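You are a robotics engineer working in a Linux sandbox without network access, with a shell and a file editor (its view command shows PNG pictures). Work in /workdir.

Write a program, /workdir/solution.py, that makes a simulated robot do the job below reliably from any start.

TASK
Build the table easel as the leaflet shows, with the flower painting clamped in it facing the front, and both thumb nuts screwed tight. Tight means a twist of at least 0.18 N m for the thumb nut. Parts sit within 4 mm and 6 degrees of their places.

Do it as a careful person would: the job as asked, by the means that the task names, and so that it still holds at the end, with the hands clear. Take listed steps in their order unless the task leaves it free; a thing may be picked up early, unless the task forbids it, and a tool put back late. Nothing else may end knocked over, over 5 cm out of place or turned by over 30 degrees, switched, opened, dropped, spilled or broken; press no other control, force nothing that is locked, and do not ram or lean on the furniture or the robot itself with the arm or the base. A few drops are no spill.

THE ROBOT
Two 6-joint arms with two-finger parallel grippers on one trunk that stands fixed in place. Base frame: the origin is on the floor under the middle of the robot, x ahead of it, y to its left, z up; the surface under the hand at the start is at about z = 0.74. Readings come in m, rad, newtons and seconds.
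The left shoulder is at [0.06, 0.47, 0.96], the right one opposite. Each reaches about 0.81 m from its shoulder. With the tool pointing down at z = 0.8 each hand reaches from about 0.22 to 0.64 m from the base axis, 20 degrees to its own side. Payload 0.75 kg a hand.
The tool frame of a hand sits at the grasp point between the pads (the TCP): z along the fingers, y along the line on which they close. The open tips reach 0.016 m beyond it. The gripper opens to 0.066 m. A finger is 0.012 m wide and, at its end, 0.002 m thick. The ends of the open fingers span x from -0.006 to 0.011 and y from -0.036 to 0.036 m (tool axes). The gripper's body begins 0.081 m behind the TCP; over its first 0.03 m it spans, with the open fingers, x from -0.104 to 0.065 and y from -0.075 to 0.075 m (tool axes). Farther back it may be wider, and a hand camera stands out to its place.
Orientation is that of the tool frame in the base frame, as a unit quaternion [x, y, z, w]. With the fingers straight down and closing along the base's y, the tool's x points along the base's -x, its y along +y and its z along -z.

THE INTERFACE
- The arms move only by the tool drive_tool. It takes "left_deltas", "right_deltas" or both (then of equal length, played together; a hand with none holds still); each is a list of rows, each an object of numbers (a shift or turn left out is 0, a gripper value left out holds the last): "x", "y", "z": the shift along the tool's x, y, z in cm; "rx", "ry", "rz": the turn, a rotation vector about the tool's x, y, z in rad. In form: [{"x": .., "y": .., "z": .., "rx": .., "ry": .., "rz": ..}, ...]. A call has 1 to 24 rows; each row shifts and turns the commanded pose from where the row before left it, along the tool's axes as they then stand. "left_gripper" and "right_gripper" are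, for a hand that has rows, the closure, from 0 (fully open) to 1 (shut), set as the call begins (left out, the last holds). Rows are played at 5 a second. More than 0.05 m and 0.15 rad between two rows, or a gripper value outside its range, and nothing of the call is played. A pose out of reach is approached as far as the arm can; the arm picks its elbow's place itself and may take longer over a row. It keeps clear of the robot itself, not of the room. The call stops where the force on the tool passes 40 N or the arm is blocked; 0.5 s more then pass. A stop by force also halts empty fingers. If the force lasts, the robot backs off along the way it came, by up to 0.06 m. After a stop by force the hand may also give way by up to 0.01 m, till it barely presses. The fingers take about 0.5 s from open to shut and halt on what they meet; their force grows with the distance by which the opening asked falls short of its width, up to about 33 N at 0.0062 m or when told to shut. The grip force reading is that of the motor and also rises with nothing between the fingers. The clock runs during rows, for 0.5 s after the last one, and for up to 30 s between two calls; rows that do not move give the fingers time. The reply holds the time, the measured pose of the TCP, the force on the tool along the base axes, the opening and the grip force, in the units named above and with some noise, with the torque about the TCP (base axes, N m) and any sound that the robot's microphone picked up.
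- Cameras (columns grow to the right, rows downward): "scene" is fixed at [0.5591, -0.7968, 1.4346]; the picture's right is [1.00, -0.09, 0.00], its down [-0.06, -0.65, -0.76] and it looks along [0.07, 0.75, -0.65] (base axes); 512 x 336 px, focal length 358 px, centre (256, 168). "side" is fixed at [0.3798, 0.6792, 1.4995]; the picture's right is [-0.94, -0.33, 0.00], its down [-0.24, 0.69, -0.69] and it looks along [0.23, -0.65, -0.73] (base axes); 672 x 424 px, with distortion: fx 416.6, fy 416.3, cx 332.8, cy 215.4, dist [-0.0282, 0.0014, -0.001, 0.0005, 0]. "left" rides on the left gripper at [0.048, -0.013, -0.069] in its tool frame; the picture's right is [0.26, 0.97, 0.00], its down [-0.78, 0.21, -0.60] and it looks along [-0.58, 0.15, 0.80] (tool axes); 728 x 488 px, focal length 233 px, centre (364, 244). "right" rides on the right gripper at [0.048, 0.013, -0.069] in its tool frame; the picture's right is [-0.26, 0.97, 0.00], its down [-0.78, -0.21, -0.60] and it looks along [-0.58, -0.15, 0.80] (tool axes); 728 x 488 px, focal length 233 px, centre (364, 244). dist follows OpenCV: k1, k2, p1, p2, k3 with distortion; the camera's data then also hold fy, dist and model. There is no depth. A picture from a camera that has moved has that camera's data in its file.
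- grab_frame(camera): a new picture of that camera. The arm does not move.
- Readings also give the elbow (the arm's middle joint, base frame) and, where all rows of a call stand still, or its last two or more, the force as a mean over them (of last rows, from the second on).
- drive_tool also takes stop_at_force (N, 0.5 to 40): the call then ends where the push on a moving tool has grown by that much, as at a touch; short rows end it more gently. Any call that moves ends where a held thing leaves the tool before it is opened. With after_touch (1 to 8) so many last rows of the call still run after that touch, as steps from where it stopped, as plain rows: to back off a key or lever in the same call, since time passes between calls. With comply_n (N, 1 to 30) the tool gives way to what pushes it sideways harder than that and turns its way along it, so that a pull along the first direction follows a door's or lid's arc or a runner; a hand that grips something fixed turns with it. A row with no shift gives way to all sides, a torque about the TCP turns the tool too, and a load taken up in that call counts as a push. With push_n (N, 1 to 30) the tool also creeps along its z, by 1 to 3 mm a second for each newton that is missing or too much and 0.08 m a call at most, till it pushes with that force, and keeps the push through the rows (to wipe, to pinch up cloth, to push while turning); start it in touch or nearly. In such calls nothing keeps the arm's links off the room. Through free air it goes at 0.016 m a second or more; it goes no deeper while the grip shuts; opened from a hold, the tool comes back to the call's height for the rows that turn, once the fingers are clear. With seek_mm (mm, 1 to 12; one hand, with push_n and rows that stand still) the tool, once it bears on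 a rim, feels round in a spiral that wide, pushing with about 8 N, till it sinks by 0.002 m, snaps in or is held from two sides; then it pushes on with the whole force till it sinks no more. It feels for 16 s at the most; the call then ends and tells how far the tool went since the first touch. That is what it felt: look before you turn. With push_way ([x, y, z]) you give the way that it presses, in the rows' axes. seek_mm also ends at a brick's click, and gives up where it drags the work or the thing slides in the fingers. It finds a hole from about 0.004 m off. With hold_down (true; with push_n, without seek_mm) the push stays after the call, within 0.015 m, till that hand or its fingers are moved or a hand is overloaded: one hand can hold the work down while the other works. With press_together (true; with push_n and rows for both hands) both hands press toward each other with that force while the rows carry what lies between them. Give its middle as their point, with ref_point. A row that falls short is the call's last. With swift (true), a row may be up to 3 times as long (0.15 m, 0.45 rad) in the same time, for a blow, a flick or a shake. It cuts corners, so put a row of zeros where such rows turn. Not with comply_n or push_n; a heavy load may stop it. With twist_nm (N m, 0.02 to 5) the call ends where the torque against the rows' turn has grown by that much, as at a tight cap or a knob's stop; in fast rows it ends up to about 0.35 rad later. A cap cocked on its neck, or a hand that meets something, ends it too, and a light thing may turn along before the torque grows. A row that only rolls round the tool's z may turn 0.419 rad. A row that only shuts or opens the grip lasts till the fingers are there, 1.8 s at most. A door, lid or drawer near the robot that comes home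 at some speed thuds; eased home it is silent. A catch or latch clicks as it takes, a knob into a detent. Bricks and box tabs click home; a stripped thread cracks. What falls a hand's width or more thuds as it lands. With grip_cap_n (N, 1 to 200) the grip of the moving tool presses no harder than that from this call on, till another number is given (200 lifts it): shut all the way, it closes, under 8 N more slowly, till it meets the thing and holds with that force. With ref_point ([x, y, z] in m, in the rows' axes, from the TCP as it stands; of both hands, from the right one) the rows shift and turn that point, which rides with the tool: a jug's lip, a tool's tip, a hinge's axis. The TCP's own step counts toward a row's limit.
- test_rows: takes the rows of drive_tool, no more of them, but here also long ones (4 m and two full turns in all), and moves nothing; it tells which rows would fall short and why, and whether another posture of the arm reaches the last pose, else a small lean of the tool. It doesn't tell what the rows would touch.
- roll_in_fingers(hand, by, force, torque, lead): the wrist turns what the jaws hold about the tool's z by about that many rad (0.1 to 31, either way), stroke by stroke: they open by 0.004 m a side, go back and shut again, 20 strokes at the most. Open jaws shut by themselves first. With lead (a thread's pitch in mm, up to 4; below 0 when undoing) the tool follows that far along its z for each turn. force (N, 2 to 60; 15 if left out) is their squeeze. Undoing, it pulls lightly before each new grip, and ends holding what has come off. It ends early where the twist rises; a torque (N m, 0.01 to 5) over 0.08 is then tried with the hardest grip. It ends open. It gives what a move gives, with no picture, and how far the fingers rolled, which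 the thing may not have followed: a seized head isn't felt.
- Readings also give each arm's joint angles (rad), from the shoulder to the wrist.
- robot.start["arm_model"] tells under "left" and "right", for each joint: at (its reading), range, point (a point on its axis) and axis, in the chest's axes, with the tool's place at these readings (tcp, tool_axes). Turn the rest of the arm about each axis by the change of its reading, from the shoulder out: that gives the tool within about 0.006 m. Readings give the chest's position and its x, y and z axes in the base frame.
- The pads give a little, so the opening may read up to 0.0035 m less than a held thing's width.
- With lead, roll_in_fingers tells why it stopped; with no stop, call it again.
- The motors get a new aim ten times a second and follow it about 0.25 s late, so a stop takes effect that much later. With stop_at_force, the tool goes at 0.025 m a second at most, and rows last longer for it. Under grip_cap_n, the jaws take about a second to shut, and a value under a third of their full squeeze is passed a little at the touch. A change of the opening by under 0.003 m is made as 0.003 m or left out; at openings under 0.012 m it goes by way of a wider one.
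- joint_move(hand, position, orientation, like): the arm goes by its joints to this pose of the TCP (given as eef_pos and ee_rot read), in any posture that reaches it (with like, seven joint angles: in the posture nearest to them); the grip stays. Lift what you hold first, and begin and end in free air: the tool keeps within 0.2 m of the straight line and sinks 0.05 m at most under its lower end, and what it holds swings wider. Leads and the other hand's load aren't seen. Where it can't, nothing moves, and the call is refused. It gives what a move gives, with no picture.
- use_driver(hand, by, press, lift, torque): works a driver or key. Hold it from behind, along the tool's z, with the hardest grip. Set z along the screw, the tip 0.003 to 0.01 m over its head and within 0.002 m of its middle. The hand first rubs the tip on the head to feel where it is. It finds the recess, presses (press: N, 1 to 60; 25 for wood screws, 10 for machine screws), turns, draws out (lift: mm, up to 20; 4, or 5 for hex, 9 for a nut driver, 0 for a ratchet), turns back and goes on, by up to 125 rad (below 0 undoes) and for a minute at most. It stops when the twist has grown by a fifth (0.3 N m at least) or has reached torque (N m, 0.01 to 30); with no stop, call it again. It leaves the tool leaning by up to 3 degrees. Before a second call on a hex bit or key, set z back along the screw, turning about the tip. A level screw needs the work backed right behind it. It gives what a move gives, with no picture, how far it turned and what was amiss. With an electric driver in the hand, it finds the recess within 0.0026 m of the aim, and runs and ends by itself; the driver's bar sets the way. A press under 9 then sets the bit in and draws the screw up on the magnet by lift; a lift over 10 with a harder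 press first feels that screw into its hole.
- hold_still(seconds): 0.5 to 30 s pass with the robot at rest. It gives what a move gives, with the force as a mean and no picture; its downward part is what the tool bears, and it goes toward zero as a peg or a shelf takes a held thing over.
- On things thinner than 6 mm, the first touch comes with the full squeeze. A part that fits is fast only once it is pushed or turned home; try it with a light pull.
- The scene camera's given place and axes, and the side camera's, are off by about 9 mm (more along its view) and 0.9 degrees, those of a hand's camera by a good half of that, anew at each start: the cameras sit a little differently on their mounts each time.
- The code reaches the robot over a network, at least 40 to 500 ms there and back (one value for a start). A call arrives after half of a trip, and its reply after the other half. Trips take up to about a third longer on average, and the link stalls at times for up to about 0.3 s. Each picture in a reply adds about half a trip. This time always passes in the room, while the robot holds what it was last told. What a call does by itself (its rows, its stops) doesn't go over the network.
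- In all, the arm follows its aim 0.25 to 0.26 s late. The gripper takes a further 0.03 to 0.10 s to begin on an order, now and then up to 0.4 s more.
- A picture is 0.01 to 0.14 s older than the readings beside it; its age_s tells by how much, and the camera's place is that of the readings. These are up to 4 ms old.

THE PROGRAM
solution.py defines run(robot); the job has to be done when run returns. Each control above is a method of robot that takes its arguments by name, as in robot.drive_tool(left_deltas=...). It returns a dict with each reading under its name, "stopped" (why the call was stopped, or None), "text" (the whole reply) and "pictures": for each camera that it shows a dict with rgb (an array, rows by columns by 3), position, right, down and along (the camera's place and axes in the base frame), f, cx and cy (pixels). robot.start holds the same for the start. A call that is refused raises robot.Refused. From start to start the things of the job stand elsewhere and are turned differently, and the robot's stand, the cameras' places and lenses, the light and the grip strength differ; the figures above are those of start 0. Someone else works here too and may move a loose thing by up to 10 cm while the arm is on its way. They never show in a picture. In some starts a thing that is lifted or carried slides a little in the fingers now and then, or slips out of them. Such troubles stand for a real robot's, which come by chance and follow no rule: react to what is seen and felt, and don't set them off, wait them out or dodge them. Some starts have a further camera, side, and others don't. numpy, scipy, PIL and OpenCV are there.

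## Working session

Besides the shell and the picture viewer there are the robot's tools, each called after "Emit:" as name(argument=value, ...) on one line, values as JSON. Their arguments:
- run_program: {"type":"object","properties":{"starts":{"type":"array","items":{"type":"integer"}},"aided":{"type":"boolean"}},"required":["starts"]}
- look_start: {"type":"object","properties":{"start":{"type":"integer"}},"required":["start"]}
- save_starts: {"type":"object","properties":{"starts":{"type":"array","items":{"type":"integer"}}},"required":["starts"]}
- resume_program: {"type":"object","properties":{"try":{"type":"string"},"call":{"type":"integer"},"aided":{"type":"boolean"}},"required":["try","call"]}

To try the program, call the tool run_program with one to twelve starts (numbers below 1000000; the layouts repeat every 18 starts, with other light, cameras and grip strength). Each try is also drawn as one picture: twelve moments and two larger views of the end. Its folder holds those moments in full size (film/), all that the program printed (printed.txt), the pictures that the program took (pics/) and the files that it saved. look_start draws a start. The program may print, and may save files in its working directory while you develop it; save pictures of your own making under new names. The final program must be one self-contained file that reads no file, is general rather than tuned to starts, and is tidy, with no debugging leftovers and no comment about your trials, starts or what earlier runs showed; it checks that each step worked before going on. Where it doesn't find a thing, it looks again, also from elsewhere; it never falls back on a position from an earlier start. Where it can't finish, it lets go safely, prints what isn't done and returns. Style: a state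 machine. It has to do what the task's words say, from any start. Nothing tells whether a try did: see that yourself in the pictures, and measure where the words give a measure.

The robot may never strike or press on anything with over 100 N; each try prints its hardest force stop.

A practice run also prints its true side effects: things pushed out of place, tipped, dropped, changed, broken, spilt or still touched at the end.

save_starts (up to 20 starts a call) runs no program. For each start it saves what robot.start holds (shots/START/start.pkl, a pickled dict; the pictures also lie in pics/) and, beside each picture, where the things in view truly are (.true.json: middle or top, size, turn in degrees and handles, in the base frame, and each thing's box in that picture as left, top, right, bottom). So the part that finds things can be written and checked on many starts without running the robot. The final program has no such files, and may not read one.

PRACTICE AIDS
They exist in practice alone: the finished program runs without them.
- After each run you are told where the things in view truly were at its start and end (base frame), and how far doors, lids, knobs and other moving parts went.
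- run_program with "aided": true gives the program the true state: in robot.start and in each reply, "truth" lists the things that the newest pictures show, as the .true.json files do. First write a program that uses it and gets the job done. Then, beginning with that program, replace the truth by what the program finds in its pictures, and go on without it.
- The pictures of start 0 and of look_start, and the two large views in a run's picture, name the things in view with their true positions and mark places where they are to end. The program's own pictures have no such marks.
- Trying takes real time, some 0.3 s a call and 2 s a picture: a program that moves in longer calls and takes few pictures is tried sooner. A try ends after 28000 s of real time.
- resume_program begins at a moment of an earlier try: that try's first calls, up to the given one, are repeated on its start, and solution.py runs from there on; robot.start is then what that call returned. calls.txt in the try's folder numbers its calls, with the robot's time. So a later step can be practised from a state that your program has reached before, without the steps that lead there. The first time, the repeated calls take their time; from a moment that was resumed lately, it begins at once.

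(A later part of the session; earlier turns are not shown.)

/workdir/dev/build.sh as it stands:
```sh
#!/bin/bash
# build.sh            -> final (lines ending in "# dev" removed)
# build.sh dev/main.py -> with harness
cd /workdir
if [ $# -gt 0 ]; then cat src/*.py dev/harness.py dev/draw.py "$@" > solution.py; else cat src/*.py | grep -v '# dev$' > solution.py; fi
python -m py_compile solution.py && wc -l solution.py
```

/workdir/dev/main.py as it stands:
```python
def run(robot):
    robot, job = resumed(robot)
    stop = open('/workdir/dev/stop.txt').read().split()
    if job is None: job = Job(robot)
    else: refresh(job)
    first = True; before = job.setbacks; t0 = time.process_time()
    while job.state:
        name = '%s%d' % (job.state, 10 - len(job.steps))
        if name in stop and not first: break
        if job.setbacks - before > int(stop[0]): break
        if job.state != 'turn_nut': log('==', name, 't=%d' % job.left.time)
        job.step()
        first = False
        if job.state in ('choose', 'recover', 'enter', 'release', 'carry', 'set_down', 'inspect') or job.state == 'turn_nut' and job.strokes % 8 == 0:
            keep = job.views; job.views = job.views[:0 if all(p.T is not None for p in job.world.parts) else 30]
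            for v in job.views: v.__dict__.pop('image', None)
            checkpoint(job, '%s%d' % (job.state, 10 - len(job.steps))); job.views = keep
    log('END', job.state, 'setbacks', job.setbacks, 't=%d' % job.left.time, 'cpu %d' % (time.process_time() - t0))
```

```bash
cd /workdir && cat src/k_place.py src/j_hands.py
```

```text
# ---------------------------------------------------------------- states: from the table to the easel

SEARCH = (0, 0, 1.2, -1.2, 1.2j, -1.2j, 1.2 + 1.2j, -1.2 - 1.2j, 1.2 - 1.2j, -1.2 + 1.2j, 2.4, -2.4)  # in gates


class Placing(Hands):
    """States that work on self.part with self.arm; each names the state that follows."""

    def way_in(self, part, side):
        """The part's poses from home to where it hovers, clear of everything."""
        length = part.out if part.lodged else part.fit.way + HOVER + 10 * MM
        return [self.world.place(part, side, out) for out in np.linspace(part.fit.seat, length, int(length / 0.02) + 2)]

    def mouths(self, part):
        """Where the part first meets the easel."""
        points = [(0, 0, 0)] if self.side else [(0, y * MM, 0) for y in (-SPAN, SPAN)]
        return apply(self.world.place(part, self.side, part.fit.mouth), points)

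    def blindness(self, part):
        """A cost for ways on which the hand's own camera misses the mouths; chance varies the choice after trouble."""
        def cost(arm, tools):
            cameras = tools[:, :, -1] @ arm.mount
            local = (self.mouths(part) - cameras[..., None, :3, 3]) @ cameras[..., :3, :3]
            pixels, depth = arm.lens.project(local)
            unseen = 1 - np.mean(arm.lens.inside(pixels, 20) & (depth > 0), axis=-1)
            return 1.5 * unseen + 0.7 * self.troubles * self.dice.random((len(tools), 1))
        return cost

    def direct_plan(self, part):
        for leans in ((0,), part.leans):
            cost, best = plan(self.arms, part, self.way_in(part, self.side), leans, self.blindness(part))
            if cost < 5 or len(part.leans) == 1:
                break
        return cost, best

    def stopovers(self, part):
        """Places to put the part down, and about what it costs to bring it home from each."""
        places = resting_places(self.world, part, np.random.default_rng(self.troubles))
        places = np.vstack([places, [part.origin]]) if part is self.arm.held else places
        return places, linking_costs(places, self.arms, part, self.way_in(part, self.side), False)

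    def stopover_plan(self, part):
        """A plan to move the part to a place from which one grasp brings it home."""
        places, onward = self.stopovers(part)
        hither = linking_costs(places, self.arms, part, line(part.T, Z * LIFT, LIFT), True, part.leans)
        best = np.inf, None
        for k in np.argsort(onward + hither)[:6]:
            if onward[k] + hither[k] < best[0] - 1:
                cost, option = plan(self.arms, part, line(places[k], Z * LIFT, LIFT), part.leans)
                best = min(best, (cost + onward[k], option), key=lambda b: b[0])
        return best

    def spot(self):
        """Look at the part from nearby before going for it."""
        part, radius = self.part, self.part.radius()
        self.park(self.arm.other)
        views = self.look_down(self.arm, part.middle(), 0.5 * radius, 0.12 + radius, 2, but=[part])
        part.last, before = part.middle(), part.T
        part.sure = search(part, views, self.world, around(part.last, 0.03), part.T, 0.5)
        log('spot', part.name, part.worth, part.sure and (part.middle() - part.last) / MM, part.sure and np.arccos(np.clip(part.T[:3, 2] @ before[:3, 2], -1, 1)) / DEG)  # dev
        snap('spot', views, self.world, 2, at=part.last, half=100 if radius < 0.05 else 200)  # dev
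        self.views = views
        return 'choose'

    def take(self):
        arm, part = self.arm, self.part
        part.sure = False
        self.park(arm.other)
        self.reach(arm, part, self.grasp, 2)
        self.shut(arm, part, self.grasp, grip_cap_n=10 if self.grasp.lean else NO_CAP)
        if part.lodged:
            home = self.world.place(part, self.side, part.out)
            self.twist = max(part.alike, key=lambda twist: np.trace(inv(home @ twist) @ part.T))
            part.lodged, self.engaged, self.second, self.aside = False, True, False, np.eye(4)
            return 'insert'
        part.origin = part.T
        arm.slide(shifted(arm.T, Z * LIFT), 4 * MM)
        if self.grasp.lean:
            arm.set_jaws(0, grip_cap_n=NO_CAP)
            part.T = part.T @ self.grasp.T @ inv(self.grasp.seated)
            arm.hold(None)
            arm.hold(part)
        if len(part.alike) <= 2:
            self.find_in_fingers(arm, [arm.view()])
        return 'set_down' if self.stopover else 'carry'

    def set_down(self):
        """Put the held part where a new grasp can bring it home."""
        arm, part = self.arm, self.part
        held = Grasp(inv(arm.grip), arm.opening)
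        places, onward = self.stopovers(part)
        for k in np.argsort(costs_at(places, arm, part, held) + np.minimum(onward, 20))[:40]:
            tools, costs = ways_to(arm, part, line(places[k], Z * LIFT, 10 * MM), [held.T])
            twist = roomiest(arm, part, held, tools[0], costs[0], False)[1]
            if twist is not None:
                break
        else:
            raise Trouble(f'there is no place to put the {part.name} down')
        log('set down', part.name, mm(places[k]), onward[k])  # dev
        self.park(arm.other)
        arm.travel(arm.chain.solve(tools[0, twist, -1])[0])
        goal = tools[0, twist, 0]
        arm.slide(shifted(goal, Z * 4 * MM), 5 * MM)
        arm.settle(shifted(goal, Z * 4 * MM), (2, 1.5))
        arm.slide(shifted(goal, -Z * 1.5 * MM), 2 * MM, False)
        self.let_go(arm, part)
        return 'choose'

    def carry(self):
        arm, part, world = self.arm, self.part, self.world
        self.park(arm.other)
        view, before = arm.other.view(), world.base.T
        match = refit(world.base, [view], world, (4, 4, 2, 0.5, 0.5, 2), True) if shown(view, world.base, world) > 0.5 else 1
        log('glance', match, (world.base.T - before)[:3, 3] / MM)  # dev
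        moved, world.base.T = norm((world.base.T - before)[:2, 3]) > 10 * MM, before
        if match < 0.4 or moved:
            self.note_easel(arm.other)
            self.park(arm.other)
        held = Grasp(inv(arm.grip), arm.opening)
        tools, costs = ways_to(arm, part, self.way_in(part, self.side), [held.T])
        cost, k = roomiest(arm, part, held, tools[0], (costs + self.blindness(part)(arm, tools))[0], False)
        if k is None:
            raise Trouble(f'the {part.name} cannot be brought home as it lies in the fingers')
        self.twist, self.aside = part.alike[k], np.eye(4)
        log('carry', cost, k, arm.chain.solve(tools[0, k, -1])[0] / DEG)  # dev
        arm.travel(arm.chain.solve(tools[0, k, -1])[0])
        arm.claim = list(arm.chain.solve(tools[0, k])[0])
        mouth = min(self.mouths(part), key=lambda p: norm(p - arm.other.chain.shoulder))
        self.second = self.second_eye(arm, mouth, world.place(part, self.side)[:3, 2])
        arm.claim = []
        return 'align'

    def note_easel(self, arm):
        """Find the easel anew. If it has jumped, someone else has moved it, and its home has gone along."""
        step = self.find_easel(arm)
        if norm(self.world.base.T[:3, 3] - apply(inv(step), self.world.base.T[:3, 3])) > 20 * MM:
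            self.world.home = step @ self.world.home

    def tool_for(self, out):
        return self.world.place(self.part, self.side, out) @ self.aside @ self.twist @ inv(self.arm.grip)

    def offset(self):
        """How far the held part is from its line, and how far out along it, in the axes of its place."""
        home = self.world.place(self.part, self.side) @ self.twist
        out = (self.part.T[:3, 3] - home[:3, 3]) @ home[:3, 2]
        there = self.world.place(self.part, self.side, out) @ self.aside
        d = gap(inv(there) @ self.part.T @ inv(self.twist), np.eye(4))
        d[2] = out
        return d

    def both_views(self):
        return [self.arm.view()] + ([self.arm.other.view()] if self.second else [])

    def see(self, doubt=1.0):
        views = self.both_views()
        shares = self.watch(self.arm, views, doubt)
        log('see', self.offset() / UNITS, ' '.join('%s%d/%d' % (b.name[:2], 100 * s, n) for b, (s, n) in shares.items() if n), round(self.arm.opening / MM, 1))  # dev
        snap('see', views, self.world, 3, at=self.part.T[:3, 3] if self.side else self.mouths(self.part).mean(0), half=110 if self.side else 240)  # dev
        return self.offset()

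    def advance(self, step, free=False):
        """One short step along the way in. The joints stay loaded, which keeps the next step true."""
        arm, before = self.arm, self.offset()[2]
        arm.follow([arm.chain.solve(self.tool_for(before - step))[0]], False, ease=False)
        if not arm.halt and (free or (before - self.offset()[2]) / step > 0.7):
            arm.lead.learn(*arm.lesson)
        log('  in', round((before - step) / MM, 1), self.offset() / UNITS, self.arm.force)  # dev
        return self.offset()

    def align(self):
        hover = self.part.fit.way + HOVER
        self.see(2.0)
        for _ in range(3):
            self.arm.settle(self.tool_for(hover), (1.5, 1.5, 2, 1, 1, 1.5), self.world.place(self.part, self.side, hover))
            if norm((self.offset() - self.see(1.5))[:3]) < 0.7 * MM:
                break
        return 'enter'

    def run_up(self):
        """Come up to the mouth in short steps. Says whether the run ends on the line."""
        fit, d = self.part.fit, self.offset()
        for _ in range(30):
            if d[2] > fit.mouth + 1.7 * MM:
                d = self.advance(np.clip((d[2] - fit.mouth) / 3, 2 * MM, 6 * MM), True)
        return norm(d[:2]) < fit.gate

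    def push_in(self):
        """Push on from the mouth. Says whether the part is seen to be in, and square."""
        fit, push, stalls, out = self.part.fit, 2 * MM, 0, self.offset()[2]
        for _ in range(12):
            before, out = out, self.advance(push)[2]
            stalls = stalls + 1 if before - out < 0.4 * MM and push >= min(fit.push, 6 * MM) else 0
            push = min(push + 2 * MM * (before - out < push / 2), fit.push)
            if out < fit.mouth - fit.depth - 0.5 * MM or stalls > 1:
                break
        d = self.see()
        return d[2] < fit.mouth - fit.depth + 0.5 * MM and (self.side or abs(d[3]) < 2.5 * DEG)

    def enter(self):
        """Bring the part into the mouth. After a miss aim beside it, first along the second eye's line of sight."""
        part, eye, misses = self.part, self.arm.other.T @ self.arm.other.mount, 0
        sight = complex(*unit(apply(inv(self.world.place(part, self.side, part.fit.mouth)), eye[:3, 3])[:2]))
        self.engaged = True
        for run in range(30):
            if self.run_up():
                if self.push_in():
                    return 'insert'
                misses += 1
                if misses == len(SEARCH):
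                    break
                aside = SEARCH[misses] * sight * part.fit.gate
                self.aside = pose([aside.real, aside.imag, 0])
            self.arm.slide(self.tool_for(part.fit.mouth + HOVER + 2 * MM), free=False)
            if run % 3 == 2:
                self.see()
        raise Trouble(f'the {part.name} does not enter')

    def insert(self):
        """Push the guided part home. Where it binds, ease it back and rock it a little."""
        fit, left = self.part.fit, self.offset()[2] - self.part.fit.seat
        push, stalls, seen, binds = 3 * MM, 0, left, 0
        if self.part in self.world.pins:
            self.arm.set_jaws(0, grip_cap_n=6)  # a pin that is held hard binds in its hole
        for _ in range(150):
            before, left = left, self.advance(min(push, left + 3 * MM))[2] - fit.seat
            stalls = stalls + 1 if before - left < 0.4 * MM and (push >= fit.push or left < 2 * MM) else 0
            push = min(push + 2 * MM, fit.push if before - left < push / 2 else min(fit.push, 6 * MM))
            if seen - left > 13 * fit.depth or seen > 6 * MM > left or stalls == 2 and left > 2 * MM:
                seen = left = self.see()[2] - fit.seat
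            if stalls > 2 and left > fit.near and binds < 4:
                self.advance(-3 * MM)
                rock = 1j ** binds * np.array([0.7 * MM, 1j * DEG])
                self.aside = pose([rock[0].real, rock[0].imag, 0], rot([rock[1].real, rock[1].imag, 0]))
                push, stalls, binds, left = 3 * MM, 0, binds + 1, self.offset()[2] - fit.seat
            elif left < -1 * MM or stalls > 2:
                break
        self.arm.follow([self.arm.q], False)
        if left > fit.near + 0.5 * MM:
            raise Trouble(f'the {self.part.name} sticks {left / MM:.0f} mm short of its place')
        return 'release'

    def withdraw(self):
        """Draw the held part back out along its way in."""
        fit, pull, self.aside = self.part.fit, 6 * MM, np.eye(4)
        out = self.see(2.0)[2]
        for _ in range(60):
            if out > fit.way + HOVER:
                self.engaged = False
                return
            before, out = out, self.advance(-pull)[2]
            pull = 6 * MM if out - before > 2 * MM else min(pull + 2 * MM, fit.push + 4 * MM)
        raise Trouble(f'the {self.part.name} does not come back out')

    def release(self):
        self.let_go(self.arm, self.part)
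        return 'check'

    def check(self):
        """See whether the part has come home, has lodged on its way, or is gone."""
        part, world, self.engaged = self.part, self.world, False
        part.built, part.side, part.twist, part.out = True, self.side, self.twist, part.fit.seat
        world.rebuild()

        def home():
            limits = [3, 3, part.fit.near / MM, 4, 4, 4]
            return match > 0.45 and np.all(np.abs(error - [0, 0, part.fit.seat / MM, 0, 0, 0]) < limits)

        views = self.both_views()
        match, error = self.locate(part, views)
        snap('check', views, world, 3, at=part.middle(), half=110 if self.side else 240)  # dev
        if not home():
            world.rebuild()
            views, results = self.face(part), []
            for part.out in np.arange(part.fit.seat, part.fit.mouth + 1 * MM, 5 * MM):
                world.rebuild()
                results.append((*self.locate(part, views), part.T))
                if results[-1][0] > 0.7:
                    break
            match, error, part.T = max(results, key=lambda r: r[0])
            part.out = part.fit.seat
            snap('recheck', views, world, 2)  # dev
        if home():
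            self.steps.pop(0)
            self.troubles, self.lost = 0, 0
        elif match > 0.45:
            part.built, part.lodged, part.sure, part.out = False, True, True, max(error[2] * MM, part.fit.seat + 1 * MM)
        else:
            part.lose()
        self.park(self.arm.other)
        self.park(self.arm)
        if not home():
            raise Trouble(f'the {part.name} is not in its place')
        return 'choose'

    def face(self, part):
        """Views of a built part from the front left and the front right."""
        views, front = [], -self.world.base.T[:3, 0]
        for arm in sorted(self.arms, key=lambda arm: arm is not self.arm):
            self.park(arm.other)
            aside = self.world.base.T[:3, 1] * np.sign(arm.chain.shoulder[1])
            toward = front + 0.6 * aside + Z * (0.1 if part in self.world.pins else 0.6)
            spot = part.middle() + 0.008 * front
            views.append(self.look(arm, spot, 0.14 + part.radius(), toward, 0.4, but=[part], floor=TABLE_Z + 0.06))
        if not any(views):
            raise Trouble(f'no camera gets a view of the {part.name}')
        return [view for view in views if view]


# ---------------------------------------------------------------- taking and placing

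class Hands(Eyes):
    """Grasps parts and brings them home, with the other hand's camera as a second eye."""

    def reach(self, arm, part, grasp, doubt):
        """Bring the open hand round a part, looking on the way."""
        out = way_out(arm, part.T @ grasp.T, gape(grasp))[0]
        arm.set_jaws(gape(grasp))
        arm.travel(arm.chain.solve(shifted(part.T @ grasp.T, out))[0])
        for share, sigma in ((0.5, (3, 3, 1.2, 1, 1, doubt)), (0.0, (1.5, 1.5, 0.8, 0.7, 0.7, 1))):
            before = part.middle()  # dev
            view = arm.view()
            match = confirm(part, view, self.world, sigma)
            log('reach', part.name, round(match, 2), (part.middle() - before) / MM, gap(shifted(part.T @ grasp.T, out * (1 if share else 0.5)), arm.T) / UNITS)  # dev
            snap('reach', [view], self.world, 2, at=part.T @ grasp.T @ [*PADS, 1], half=150)  # dev
            if match < 0.4:
                raise Trouble(f'the {part.name} is no longer where it was')
            goal = shifted(part.T @ grasp.T, out * share)
            arm.slide(goal, 6 * MM)
            arm.settle(goal, (1.5, 1.5) if share else (1.2, 0.8, 1.0, 1.5, 1.5, 1.5))
        log('at grasp', gap(goal, arm.T) / UNITS)  # dev

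    def shut(self, arm, part, grasp, **options):
        arm.set_jaws(0, 6, **options)
        log('shut', arm.opening / MM, self.robot.last[arm.side + '_grip_force'])  # dev
        if not -5 * MM < arm.opening - grasp.width < (4 + abs(grasp.lean) / 2) * MM:
            raise Trouble(f'the fingers shut to {arm.opening / MM:.0f} mm on the {part.name}')
        arm.hold(part)

    def in_fingers(self, arm, doubt=1.0):
        """The slack of a held part: the fingers centre it between them, but it may slide and swing there."""
        pads, part = arm.T @ pose(PADS), arm.held
        spot = apply(inv(part.T), pads[:3, 3])
        if len(part.alike) > 2:
            across, middle = unit(part.T[:3, :3].T @ pads[:3, 1] * [1, 1, 0]), np.zeros(3)
        else:
            across, middle = self.grasp.seated[:3, 1], apply(self.grasp.seated, PADS)
        centred = pose(spot + across * ((middle - spot) @ across), part.T[:3, :3].T @ pads[:3, :3])
        centred[:3, :3] = rot(np.cross(centred[:3, 1], across)) @ centred[:3, :3]
        return Slack([part], (doubt, 0.3, doubt, 1.2, 2 * doubt, 1.0), pads, pads @ inv(centred))

    def find_in_fingers(self, arm, views):
        """Fit the held part where it was, and where a wide search puts it; keep the clearly better of the two."""
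        part, known, results = arm.held, self.world.known(), []
        for doubt in (1, 4):
            if doubt > 1:
                hunt(views, self.in_fingers(arm, doubt), known)
            share, points = fit(views, [part], [self.in_fingers(arm, 1)] + jitter(views, 1), known)[part]
            results.append((share - 0.12 * (doubt > 1), part.T))
            if share > 0.75:
                break
        before = arm.grip  # dev
        share, part.T = max(results, key=lambda r: r[0])
        arm.hold(part)
        log('hold', [round(float(r[0]), 2) for r in results], points, mm(pose(-PADS) @ arm.grip @ inv(before) @ pose(PADS)))  # dev
        return share

    def let_go(self, arm, part, extra=8 * MM):
        arm.hold(None)
        arm.set_jaws(min(arm.opening + extra, FULL_OPENING), grip_cap_n=NO_CAP)
        out = way_out(arm, arm.T, arm.opening, [part])[0]
        arm.slide(shifted(arm.T, Z * 30 * MM if out is None else out), 5 * MM)

    def watch(self, arm, views, doubt=1.0, unsure=None):
        """Fit the easel and the held part in pictures, this hand's first. Gives the share of each one's edges found."""
        part, world = arm.held, self.world
        slacks = world.easel_slacks(doubt, unsure) + [Slack([v], (2, 0.4)) for v in views[1:]]
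        slacks += [self.in_fingers(arm, doubt)] if part else []
        shares = fit(views, world.easel() + [part] * bool(part), slacks, world.known(), (7, 5, 3, 2, 2))
        if part and shares[part][0] < (0.6 if doubt > 1 else 0.45 * (len(part.alike) <= 2)):
            self.find_in_fingers(arm, views)
        arm.hold(part)
        return shares

    def locate(self, part, views):
        """Fit a built part with little trust in its place. Gives how well it matches, and its error in mm and degrees."""
        share, points = self.watch(views[0].arm, views, 1.0, part)[part]
        error = gap(inv(self.world.place(part, part.side, part.out)) @ part.T @ inv(part.twist), np.eye(4))
        error[2] += part.out
        match = share * min(1, 0.3 + filled(part, views, self.world))
        log('locate', part.name, part.side, match, points, error / UNITS)  # dev
        return match, error / UNITS * [1, 1, 1, 1, 1, len(part.alike) <= 2]

    def second_eye(self, arm, point, axis):
        """Take the other hand's camera to see a point from across this hand's line of sight."""
        other = arm.other
        sight = unit((arm.T @ arm.mount)[:3, 3] - point)
        home = unit((other.chain.shoulder - point) * [1, 1, 0])
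        across = unit(np.cross(axis, sight))
        across *= np.sign(across @ home)
        toward = unit(across + 0.7 * home + 0.5 * axis + 0.25 * Z)
        points = point + 4 * MM * np.array([[0, 0, 0], across, -across, axis, 3 * axis])
        return any(self.look(other, points, distance, toward, spread, but=[arm.held], floor=TABLE_Z + 0.07)
                   for distance, spread in ((0.13, 0.6), (0.18, 0.7), (0.26, 0.8)))
```

```bash
cd /workdir && cat src/l_fasten.py src/m_job.py
```

```text
# ---------------------------------------------------------------- states: nuts and pins

TWIST = 0.3  # N m at which a stroke stops; a nut is tight from 0.18 on
PITCH = 1 * MM
PIN_REST = 300  # seconds after which the pins, which creep out under the ledge, are looked at again


class Fastening(Placing):
    def best_stroke(self, nut):
        holds = [g.T for g in grasps(nut) if g.T[1, 1] > 0 and -0.8 < g.T[2, 2] < -0.3]
        strokes = [(sweep(arm, nut, hold), arm) for arm in self.arms for hold in holds]
        stroke, arm = max(strokes, key=lambda s: min(len(s[0]), 19) - 4 * abs(s[0][0][2, 2] + 0.65)
                          + 2 * self.troubles * self.dice.random())
        spare = max(len(stroke) - 17, 0) // 2
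        return stroke[spare:len(stroke) - spare], arm

    def grip_nut(self):
        """Bring an open hand round the nut, at the start of its longest stroke."""
        nut = self.part
        nut.twist = np.eye(4)
        self.world.rebuild()
        self.stroke, self.arm = self.best_stroke(nut)
        arm, tools = self.arm, nut.T @ self.stroke
        log('stroke', arm.side, len(tools), np.arccos(-tools[0, 2, 2]) / DEG)  # dev
        out = way_out(arm, tools[0], 42 * MM, [nut])[0]
        if len(tools) < 3 or out is None:
            raise Trouble('no hand can turn the thumb nut')
        self.park(arm.other)
        arm.set_jaws(42 * MM)
        arm.travel(arm.chain.solve(shifted(tools[0], out))[0])
        arm.claim = list(arm.chain.solve(tools[::2])[0])
        self.second = self.second_eye(arm, nut.T[:3, 3] - 2 * MM * Z, 0.3 * Z)
        arm.claim = []
        for share in (0.4, 0.0):
            self.see_nut()
            arm.slide(shifted(nut.T @ self.stroke[0], out * share), 6 * MM)
        self.strokes = self.stops = 0
        return 'turn_nut'

    def see_nut(self):
        nut, views = self.part, self.both_views()
        match, error = self.locate(nut, views)
        snap('nut', views, self.world, 3, at=nut.middle(), half=110)  # dev
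        if match < 0.25:
            raise Trouble('the thumb nut does not show on its stud')
        nut.out = float(np.clip(error[2] * MM, 0, nut.fit.mouth))

    def turn_nut(self):
        """One stroke: shut, turn clockwise, open and go back. The nut is tight when it is down and stops two strokes."""
        arm, nut = self.arm, self.part
        frame = pose(nut.T[:3, 3], self.world.place(nut, nut.side)[:3, :3])
        arm.settle(frame @ self.stroke[0], (1.0, 2), frame, 3)
        before, fine = arm.T, nut.out < 1.5 * MM
        angles = np.arange(1, (len(self.stroke) - 1) * (1 + fine) + 1) * NOTCH / (1 + fine)
        tools = np.array([frame @ pose(-Z * MM) @ turn(Z, -angle) @ self.stroke[0] for angle in angles])
        arm.asked = 0
        stopped = not arm.follow(arm.chain.solve(tools)[0], False, ease=False, wait=3, twist_nm=TWIST)
        turned, span, torque = -gap(arm.T, before)[3:] @ frame[:3, 2], arm.opening, arm.torque[2]
        twisted = stopped and 'torque' in arm.halt
        arm.asked = 42 * MM
        back = [frame @ turn(Z, -angle) @ self.stroke[0] for angle in np.linspace(turned, 0, int(turned / NOTCH) + 2)]
        arm.follow(arm.chain.solve(np.array(back[1:]))[0], wait=3)
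        nut.out = max(nut.out - PITCH * turned / (2 * np.pi), 0)
        self.strokes, self.stops = self.strokes + 1, (self.stops + 1) * twisted
        log('turn', self.strokes, turned / DEG, span / MM, torque, nut.out / MM, twisted, round(arm.time))  # dev
        if abs(span - 27 * MM) > 4 * MM or stopped and not twisted:
            raise Trouble(f'a stroke on the thumb nut failed: {arm.halt or "the fingers missed it"}')
        if twisted or self.strokes % 3 == 1:
            self.see_nut()
        if self.stops > 1 and nut.out < 2 * MM:
            self.tight.append(nut)
            self.troubles, nut.out = 0, 0.0
        elif self.stops > 3 or self.strokes * angles[-1] > 20 * np.pi:
            raise Trouble(f'the thumb nut does not come down; it is {nut.out / MM:.1f} mm high')
        elif not self.pins_due(1.3):
            return 'turn_nut'
        self.let_go(arm, nut)
        self.park(arm.other)
        self.park(arm)
        return 'choose'

    def pins_due(self, patience=1.0):
        return [pin for pin in self.world.pins if pin.built and self.left.time - pin.seen > PIN_REST * patience]

    def side_view(self, pin):
        """A view of a pin from the front and one side, under the ledge."""
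        frame = self.world.upright_at(pin.side)
        points = apply(frame, np.array([(-x, 0, 64) for x in (9, 15, 21, 27)]) * MM)
        own, other = self.arms[::pin.side * (-1) ** self.troubles]
        for self.arm, distance in ((own, 0.13), (own, 0.17), (other, 0.15), (own, 0.23), (other, 0.23)):
            toward = frame[:3, :3] @ [-0.8, 1 if self.arm is self.left else -1, 0.1]
            self.park(self.arm.other)
            view = self.look(self.arm, points, distance, toward, 2 * distance + 0.05 * self.troubles, but=[pin],
                             floor=TABLE_Z + 0.05)
            if view:
                return view
        raise Trouble('no camera gets a view of the stop pin')

    def see_pin(self):
        """See how far a pin stands out."""
        pin, world, view = self.part, self.world, self.side_view(self.part)
        arm = self.arm
        if not self.sight_easel(view):
            raise Trouble('the easel is not where it was')
        match, pin.out = standing_out(pin, view, world)
        log('pin', pin.side, arm.side, match, pin.out / MM, (apply(inv(world.upright_at(pin.side)), view.T[:3, 3]) - [0, 0, 0.067]) * 100, self.true_out(pin))  # dev
        snap('pin', [view], world, 4, at=pin.middle(), half=70)  # dev
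        if match < 0.6:
            raise Trouble('the stop pin does not show in its hole')
        if pin.out > (1.2 + 0.5 * self.pokes) * MM:
            if self.pokes < 5:
                return 'press_pin'
            print(f'A stop pin still stands {pin.out / MM:.0f} mm out.')
        pin.seen, self.pokes, self.troubles = arm.time, 0, 0
        self.park(arm)
        return 'choose'

    def best_poke(self, pin):
        frame, (poses, faults), best = self.world.upright_at(pin.side), pokes(), (np.inf, None, None)
        tools = np.stack([frame @ pose(-X * out * MM) @ poses for out in (0, 8, 16, 26)], axis=1)
        for arm in self.arms:
            askew = 1 - unit((frame[:3, 3] - arm.chain.shoulder) * [1, 1, 0]) @ frame[:3, 0]
            chance = 0.5 * (self.troubles + self.pokes) * (self.dice.random(len(poses)) + self.dice.random())
            costs = awkwardness(arm, tools) + faults + 3 * askew + chance
            for k in np.argsort(costs):
                if costs[k] < best[0]:
                    room = arm.clearance(arm.chain.solve(tools[k])[0], 0, [pin], False, False, 9 * MM).min()
                    best = min(best, (costs[k] + cramp(room + 1 * MM), arm, poses[k]), key=lambda b: b[0])
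        return best

    def press_pin(self):
        """Press a pin home with the tips of the shut fingers, stirring a little so that it does not jam."""
        pin, world = self.part, self.world
        cost, arm, poke = self.best_poke(pin)
        log('poke', pin.side, arm and arm.side, cost, poke is not None and poke[:3, :3].T.ravel())  # dev
        if cost == np.inf:
            raise Trouble('no finger can reach the stop pin')
        self.arm, self.pokes, clear = arm, self.pokes + 1, max(pin.out / MM + 6, 12)

        def tool(out, y=0.0, z=0.0):
            return world.upright_at(pin.side) @ pose(np.array([-out, y, z]) * MM) @ poke

        def tip():
            return (apply(inv(world.upright_at(pin.side)) @ arm.T @ inv(poke), HEAD) - HEAD) / MM

        self.park(arm.other)
        self.park(arm)
        arm.set_jaws(0)
        arm.travel(arm.chain.solve(tool(26))[0])
        for out in (26, clear + 2):
            arm.settle(tool(out), (2, 2))
            self.watch(arm, [arm.view()])
        for out in np.linspace(clear - 2, pin.out / MM - 1.5, 5):
            arm.follow([arm.chain.solve(tool(out))[0]], out > pin.out / MM + 2, ease=False)
            log('  poke', out, tip())  # dev
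        push = 0.0
        for k in range(10):
            before = tip()
            if before[0] > 2 or abs(before[1]) > 5:
                break
            push = min(push + 1.5, 7)
            q = arm.chain.solve(tool(-before[0] - 1.5 - push / 3, 0, before[2] / 2 + 1 + (-1) ** k))[0]
            arm.follow([arm.bearing(q, push * world.upright_at(pin.side)[:3, 0])], False, ease=False)
            log('  stir', push, tip())  # dev
            push -= 1.5 * (tip()[0] - before[0] > 1) + 1.5 * (tip()[1] * np.sign(arm.chain.shoulder[1]) > 2)
        arm.slide(tool(26), 6 * MM)
        self.park(arm)
        return 'see_pin'

    def true_out(self, pin):  # dev
        T = self.robot.truth  # dev
        T = (T['things'] if isinstance(T, dict) else T) or []  # dev
        b = [x for x in T if x['name'] == 'easel base']  # dev
        D = [(np.array(x['centre']) - b[0]['centre']) @ about(2, (b[0]['yaw'] + 90) * DEG) / MM for x in T if b and x['name'] == 'stop pin']  # dev
        return [round(float(-d[0] - 1), 1) for d in D if d[1] * pin.side > 0], b and (b[0]['centre'][:2], b[0]['yaw'])  # dev


# ---------------------------------------------------------------- states: the job as a whole

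class Job(Fastening):
    """The state machine. A state that meets trouble is followed by recover, and too much of it by give_up."""

    def __init__(self, robot):
        super().__init__(robot)
        world = self.world
        self.steps = [(world.uprights, 1), (world.uprights, -1), (world.pins, 1), (world.pins, -1), ([world.ledge], 0),
                      ([world.painting], 0), ([world.clamp], 0), ([world.rail], 0), (world.nuts, 1), (world.nuts, -1)]
        self.state, self.failed, self.arm, self.part, self.side = 'survey', None, self.left, None, 0
        self.troubles, self.setbacks, self.lost, self.draws, self.pokes = 0, 0, 0, 0, 0
        self.views, self.sought, self.tight = [], [], []
        self.engaged = self.second = self.stopover = False
        self.twist = self.aside = np.eye(4)

    def step(self):
        try:
            self.state = getattr(self, self.state)()
        except Exception as trouble:
            print(f'{self.state}: {trouble}')
            log('TROUBLE', trouble if isinstance(trouble, Trouble) else traceback.format_exc())  # dev
            self.failed, self.troubles, self.setbacks = self.state, self.troubles + 1, self.setbacks + 1
            self.state = 'recover' if self.troubles < 9 and self.setbacks < 30 else 'give_up'

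    def survey(self):
        world, views = self.world, self.calibrate()
        for arm in self.arms:
            side = np.sign(arm.chain.shoulder[1])
            spot = square(world.base.T[:3, 3] + [-0.04, 0.28 * side, 0], 0.13)
            for toward in ([-0.35, 0.45 * side, 1], [-0.35, -0.35 * side, 1], [-0.7, 0, 1]):
                views.append(self.look(arm, spot, 0.3, toward, 0.2, floor=TABLE_Z + 0.17))
            self.park(arm)
        world.home, self.views = world.base.T, [view for view in views if view]
        self.account(self.views, 0.04)
        log('found', ' '.join('%s%d' % (p.name[:2], 100 * p.worth if p.T is not None else 0) for p in world.parts))  # dev
        return 'choose'

    def seek(self):
        """Look for what is missing where the cameras have looked least, farther and farther off."""
        world, self.lost = self.world, self.lost + 1
        part = next(p for p in world.parts if p.T is None)
        if self.lost > 20:
            print(f'The {part.name} is nowhere to be found.')
            return 'give_up'
        margin = 0.04 if self.lost < 4 and part.last is None else 0.14
        if part.last is not None and self.lost < 5:
            area = around(part.last, 0.02 + 0.03 * self.lost)
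        else:
            area = around(world.worktop(), margin if world.boards[0].T is not None else 0.3)
        twins = [p.middle() for p in world.known() if p.name == part.name and not p.built]
        likely = [part.last] * (part.last is not None) + twins + [world.home[:3, 3]]
        spots = [p for p in part.hunches if all(norm((p - done)[:2]) > 0.04 for done in self.sought)]
        table = (AREA[..., 0] > world.home[0, 3] - 0.18) & (AREA[..., 0] < 0.7)
        spot = spots[0] if spots and self.lost % 3 else blind_spot(self.views, area & table, likely[0])
        self.sought.append(spot)
        arm, tall = self.nearest(spot), world.painting.T is None
        self.park(arm.other)
        views = self.look_down(arm, spot, 0.07, 0.27 if tall else 0.2, 2, 0.16 if tall else 0.1)
        for other in world.known():
            loose = other not in world.easel() + world.boards and not other.lodged
            if loose and self.failed and sum(shown(view, other, world) > 0.8 for view in views) > 1:
                if judge(other, views, world, (3, 3, 2, 2, 2, 2)) < 0.35:
                    other.lose()
        self.views = views + self.views[:24]
        self.account(self.views, margin)
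        log('seek', part.name, spot / MM, ' '.join('%s%d' % (p.name[:2], 100 * p.worth if p.T is not None else 0) for p in world.parts if not p.built))  # dev
        snap('seek', views, world)  # dev
        return 'choose'

    def stand(self):
        """Where the base is to stand: nearer and turned toward the right arm, as far as the other things allow."""
        world, centre = self.world, pose((BASE.low + BASE.high) / 2)
        home, options = world.home @ centre, []
        wanted = np.clip(([0.52, 0.02, 0] - home[:3, 3]) * [1, 0.4, 0], [-0.038, -0.022, 0], [0, 0.022, 0])
        for x, y, angle in np.mgrid[-40:1:5, -36:37:4, 22:-1:-2].reshape(3, -1).T:
            if np.hypot(x, y) <= 40:
                shift = np.array([x, y, 0]) * MM
                options.append((norm((shift - wanted) * [1, 0.5, 0]) / (8 * MM) + (22 - angle) / 4,
                                nudged(home, np.r_[shift, 0, 0, angle * DEG]) @ inv(centre)))
        room = min(6 * MM, world.room(world.base, world.base.T))
        for _, goal in sorted(options, key=lambda o: o[0]):
            if all(world.room(world.base, nudged(world.base.T, gap(goal, world.base.T) * k)) >= room for k in (1, 0.6, 0.3)):
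                return goal
        return world.home

    def base_astray(self, limits=(45 * MM, 27 * DEG)):
        centre = pose((BASE.low + BASE.high) / 2)
        d = gap(self.world.base.T @ centre, self.world.home @ centre)
        return norm(d[:2]) > limits[0] or abs(d[5]) > limits[1]

    def best_drag(self, goal):
        """The cost, arm and grasp with which the base is best slid to a goal."""
        base, options, best = self.world.base, [], (np.inf, None, None)
        path, holds = [nudged(base.T, gap(goal, base.T) * k) for k in np.linspace(0, 1, 5)], grasps(base, base.leans)
        for arm in self.arms:
            tools, costs = ways_to(arm, base, path, [g.T for g in holds], False)
            for k, grasp in enumerate(holds):
                fault = abs(grasp.T[2, 2] + 0.7) + abs(grasp.lean) / 6 + 0.3 * self.troubles * self.dice.random()
                options.append((fault + costs[k, 0], fault, arm, grasp, tools[k], costs[k]))
        for bound, fault, arm, grasp, tools, costs in sorted(options, key=lambda o: o[0]):
            if bound < best[0]:
                best = min(best, (fault + roomiest(arm, base, grasp, tools, costs, True)[0], arm, grasp), key=lambda b: b[0])
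        return best

    def draw_base(self):
        """Slide the base a little way over the table, so that both arms reach all of the easel."""
        world, base, stand, options = self.world, self.world.base, self.stand(), []
        for share in (1, 0.5, 0):
            goal = nudged(base.T, gap(stand, base.T) * [1, 1, 1, 1, 1, share])
            cost, arm, grasp = self.best_drag(goal)
            options.append((cost + 6 * (1 - share), goal, arm, grasp))
        cost, goal, arm, self.grasp = min(options, key=lambda o: o[0])
        if cost == np.inf:
            raise Trouble('no hand can take hold of the base')
        log('drag', arm.side, mm(self.grasp.T), mm(inv(world.home) @ goal))  # dev
        self.arm, self.part = arm, base
        self.park(arm.other)
        self.reach(arm, base, self.grasp, 1)
        self.shut(arm, base, self.grasp)
        lead = np.zeros(6)
        for stage in range(7):
            d = gap(goal, base.T) * [1, 1, 0, 0, 0, 1]
            if norm(d[:2]) < 3 * MM and abs(d[5]) < 1.5 * DEG:
                break
            lead[:2] += 0.5 * d[:2] * (stage > 0) * min(1, 8 * MM / norm(d[:2]))
            arm.slide(nudged(base.T, np.repeat([0.8, 0.6], 3) * d + lead) @ inv(arm.grip), 4 * MM, False, base.T[:3, 3])
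            log('dragged', mm(inv(world.home) @ base.T))  # dev
        arm.follow([arm.q], False)
        world.rebuild()
        self.let_go(arm, base, 20 * MM)
        self.find_easel(arm)
        d = gap(stand, base.T)
        self.draws += 1 if self.draws or norm(d[:2]) < 8 * MM and abs(d[5]) < 4 * DEG else 0.5
        self.park(arm)
        return 'choose'

    def choose(self):
        """Decide what comes next."""
        world = self.world
        if any(p.T is None for p in world.parts):
            return 'seek'
        if self.draws < 1 or self.draws < 5 and self.base_astray():
            return 'draw_base'
        loose = [nut for nut in world.nuts if nut.built and nut not in self.tight]
        due = self.pins_due(0.5) if self.part in world.pins or self.pins_due() else []
        if due or loose:
            self.part = (due + loose)[0]
            return 'see_pin' if due else 'grip_nut'
        if not self.steps:
            return 'inspect'
        parts, self.side = self.steps[0]
        parts = [p for p in parts if p.lodged] or [p for p in parts if not p.built]
        cost, best, self.part = min(((*self.direct_plan(p), p) for p in parts), key=lambda p: p[0])
        self.arm = best[0] if best else self.nearest(self.part.middle())
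        if not self.part.sure:
            return 'spot'
        other = self.stopover_plan(self.part) if cost > 4.5 and not self.part.lodged else (np.inf, None)
        self.stopover = other[0] + 3 < cost
        if min(cost, other[0]) == np.inf:
            self.part.sure = False
            raise Trouble(f'no arm can bring the {self.part.name} to its place')
        self.arm, self.grasp, pick, _ = other[1] if self.stopover else best
        self.part.T = self.part.T @ self.part.alike[pick]
        log('plan', self.part.name, self.arm.side, cost, other[0], self.grasp.lean, apply(self.grasp.T, PADS) / MM, (self.part.T @ self.grasp.T)[:3, :3].T.ravel())  # dev
        return 'take'

    def inspect(self):
        """A last look at the whole easel, with the pins freshly pressed."""
        if self.pins_due(0.3):
            self.part = self.pins_due(0.3)[0]
            return 'see_pin'
        views = self.face(self.world.painting)
        for part in [p for p in self.world.easel()[1:] if p not in self.world.pins]:
            match, error = self.locate(part, views)
            if match > 0.45 and np.any(np.abs(error) > [4, 4, 4, 6, 6, 6]):
                print(f'The {part.name} is not quite in its place.')
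        snap('inspect', views, self.world)  # dev
        for arm in self.arms[::-1]:
            self.park(arm)
        if self.base_astray() and self.draws < 5:
            return 'draw_base'
        print('The easel is built and both thumb nuts are tight.')
        return None

    def recover(self):
        """Get the hand free, and learn what the trouble has changed."""
        world, arm, part, held = self.world, self.arm, self.part, self.arm.held
        for each in self.arms:
            each.claim = []
        if world.home is None:
            return 'survey'
        if held and held is not world.base and arm.opening >= 0.6 * arm.span:
            if self.engaged and self.failed == 'recover':
                return 'release'
            if self.engaged:
                self.withdraw()
            if self.failed in ('align', 'enter', 'insert') and self.troubles % 2:
                self.park(arm)
                self.note_easel(arm.other)
                return 'carry'
            return 'set_down'
        self.views, self.sought, self.lost = [], [], 0
        if held or arm.clearance(arm.q, other=False)[0] < 15 * MM:
            self.let_go(arm, part, 12 * MM if held or arm.opening > 5 * MM or not part.built else 0)
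        if self.engaged:
            return 'check'
        if held and held is not world.base:
            held.lose()
        if self.failed not in ('spot', 'take', 'seek', 'choose'):
            self.park(arm.other)
            self.note_easel(arm)
        return 'choose'

    def give_up(self):
        """Put down what is held, clear the hands and say what is left."""
        def unload():
            if self.arm.held and self.arm.held is not self.world.base and not self.engaged:
                self.set_down()

        for action in (unload, lambda: self.let_go(self.arm, self.part), lambda: self.park(self.arm),
                       lambda: self.park(self.arm.other)):
            try:
                action()
            except Exception as trouble:
                print(f'give_up: {trouble}')
        left = [f'place the {parts[0].name}' for parts, _ in self.steps] + ['tighten a thumb nut'] * (2 - len(self.tight))
        print('Not done:', ', '.join(left or ['the last check']))
        return None


def run(robot):
    job = Job(robot)
    while job.state:
        job.step()
```

```bash
cd /workdir && dev/build.sh dev/main.py && cat dev/last.sh && ls runs | tail -8
```

```text
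2612 solution.py
cd /workdir; d=$(ls -d runs/${1}* | tail -1); echo $d; grep -v "${2:-XXXX}" $d/log.txt | cut -c1-190 | sed 's/  */ /g'; ls $d | cut -d@ -f1 | grep cp_ | tr '\n' ' '
044_start5
044_start6
045_start13
045_start14
045_start15
045_start16
045_start18
046_start1
```

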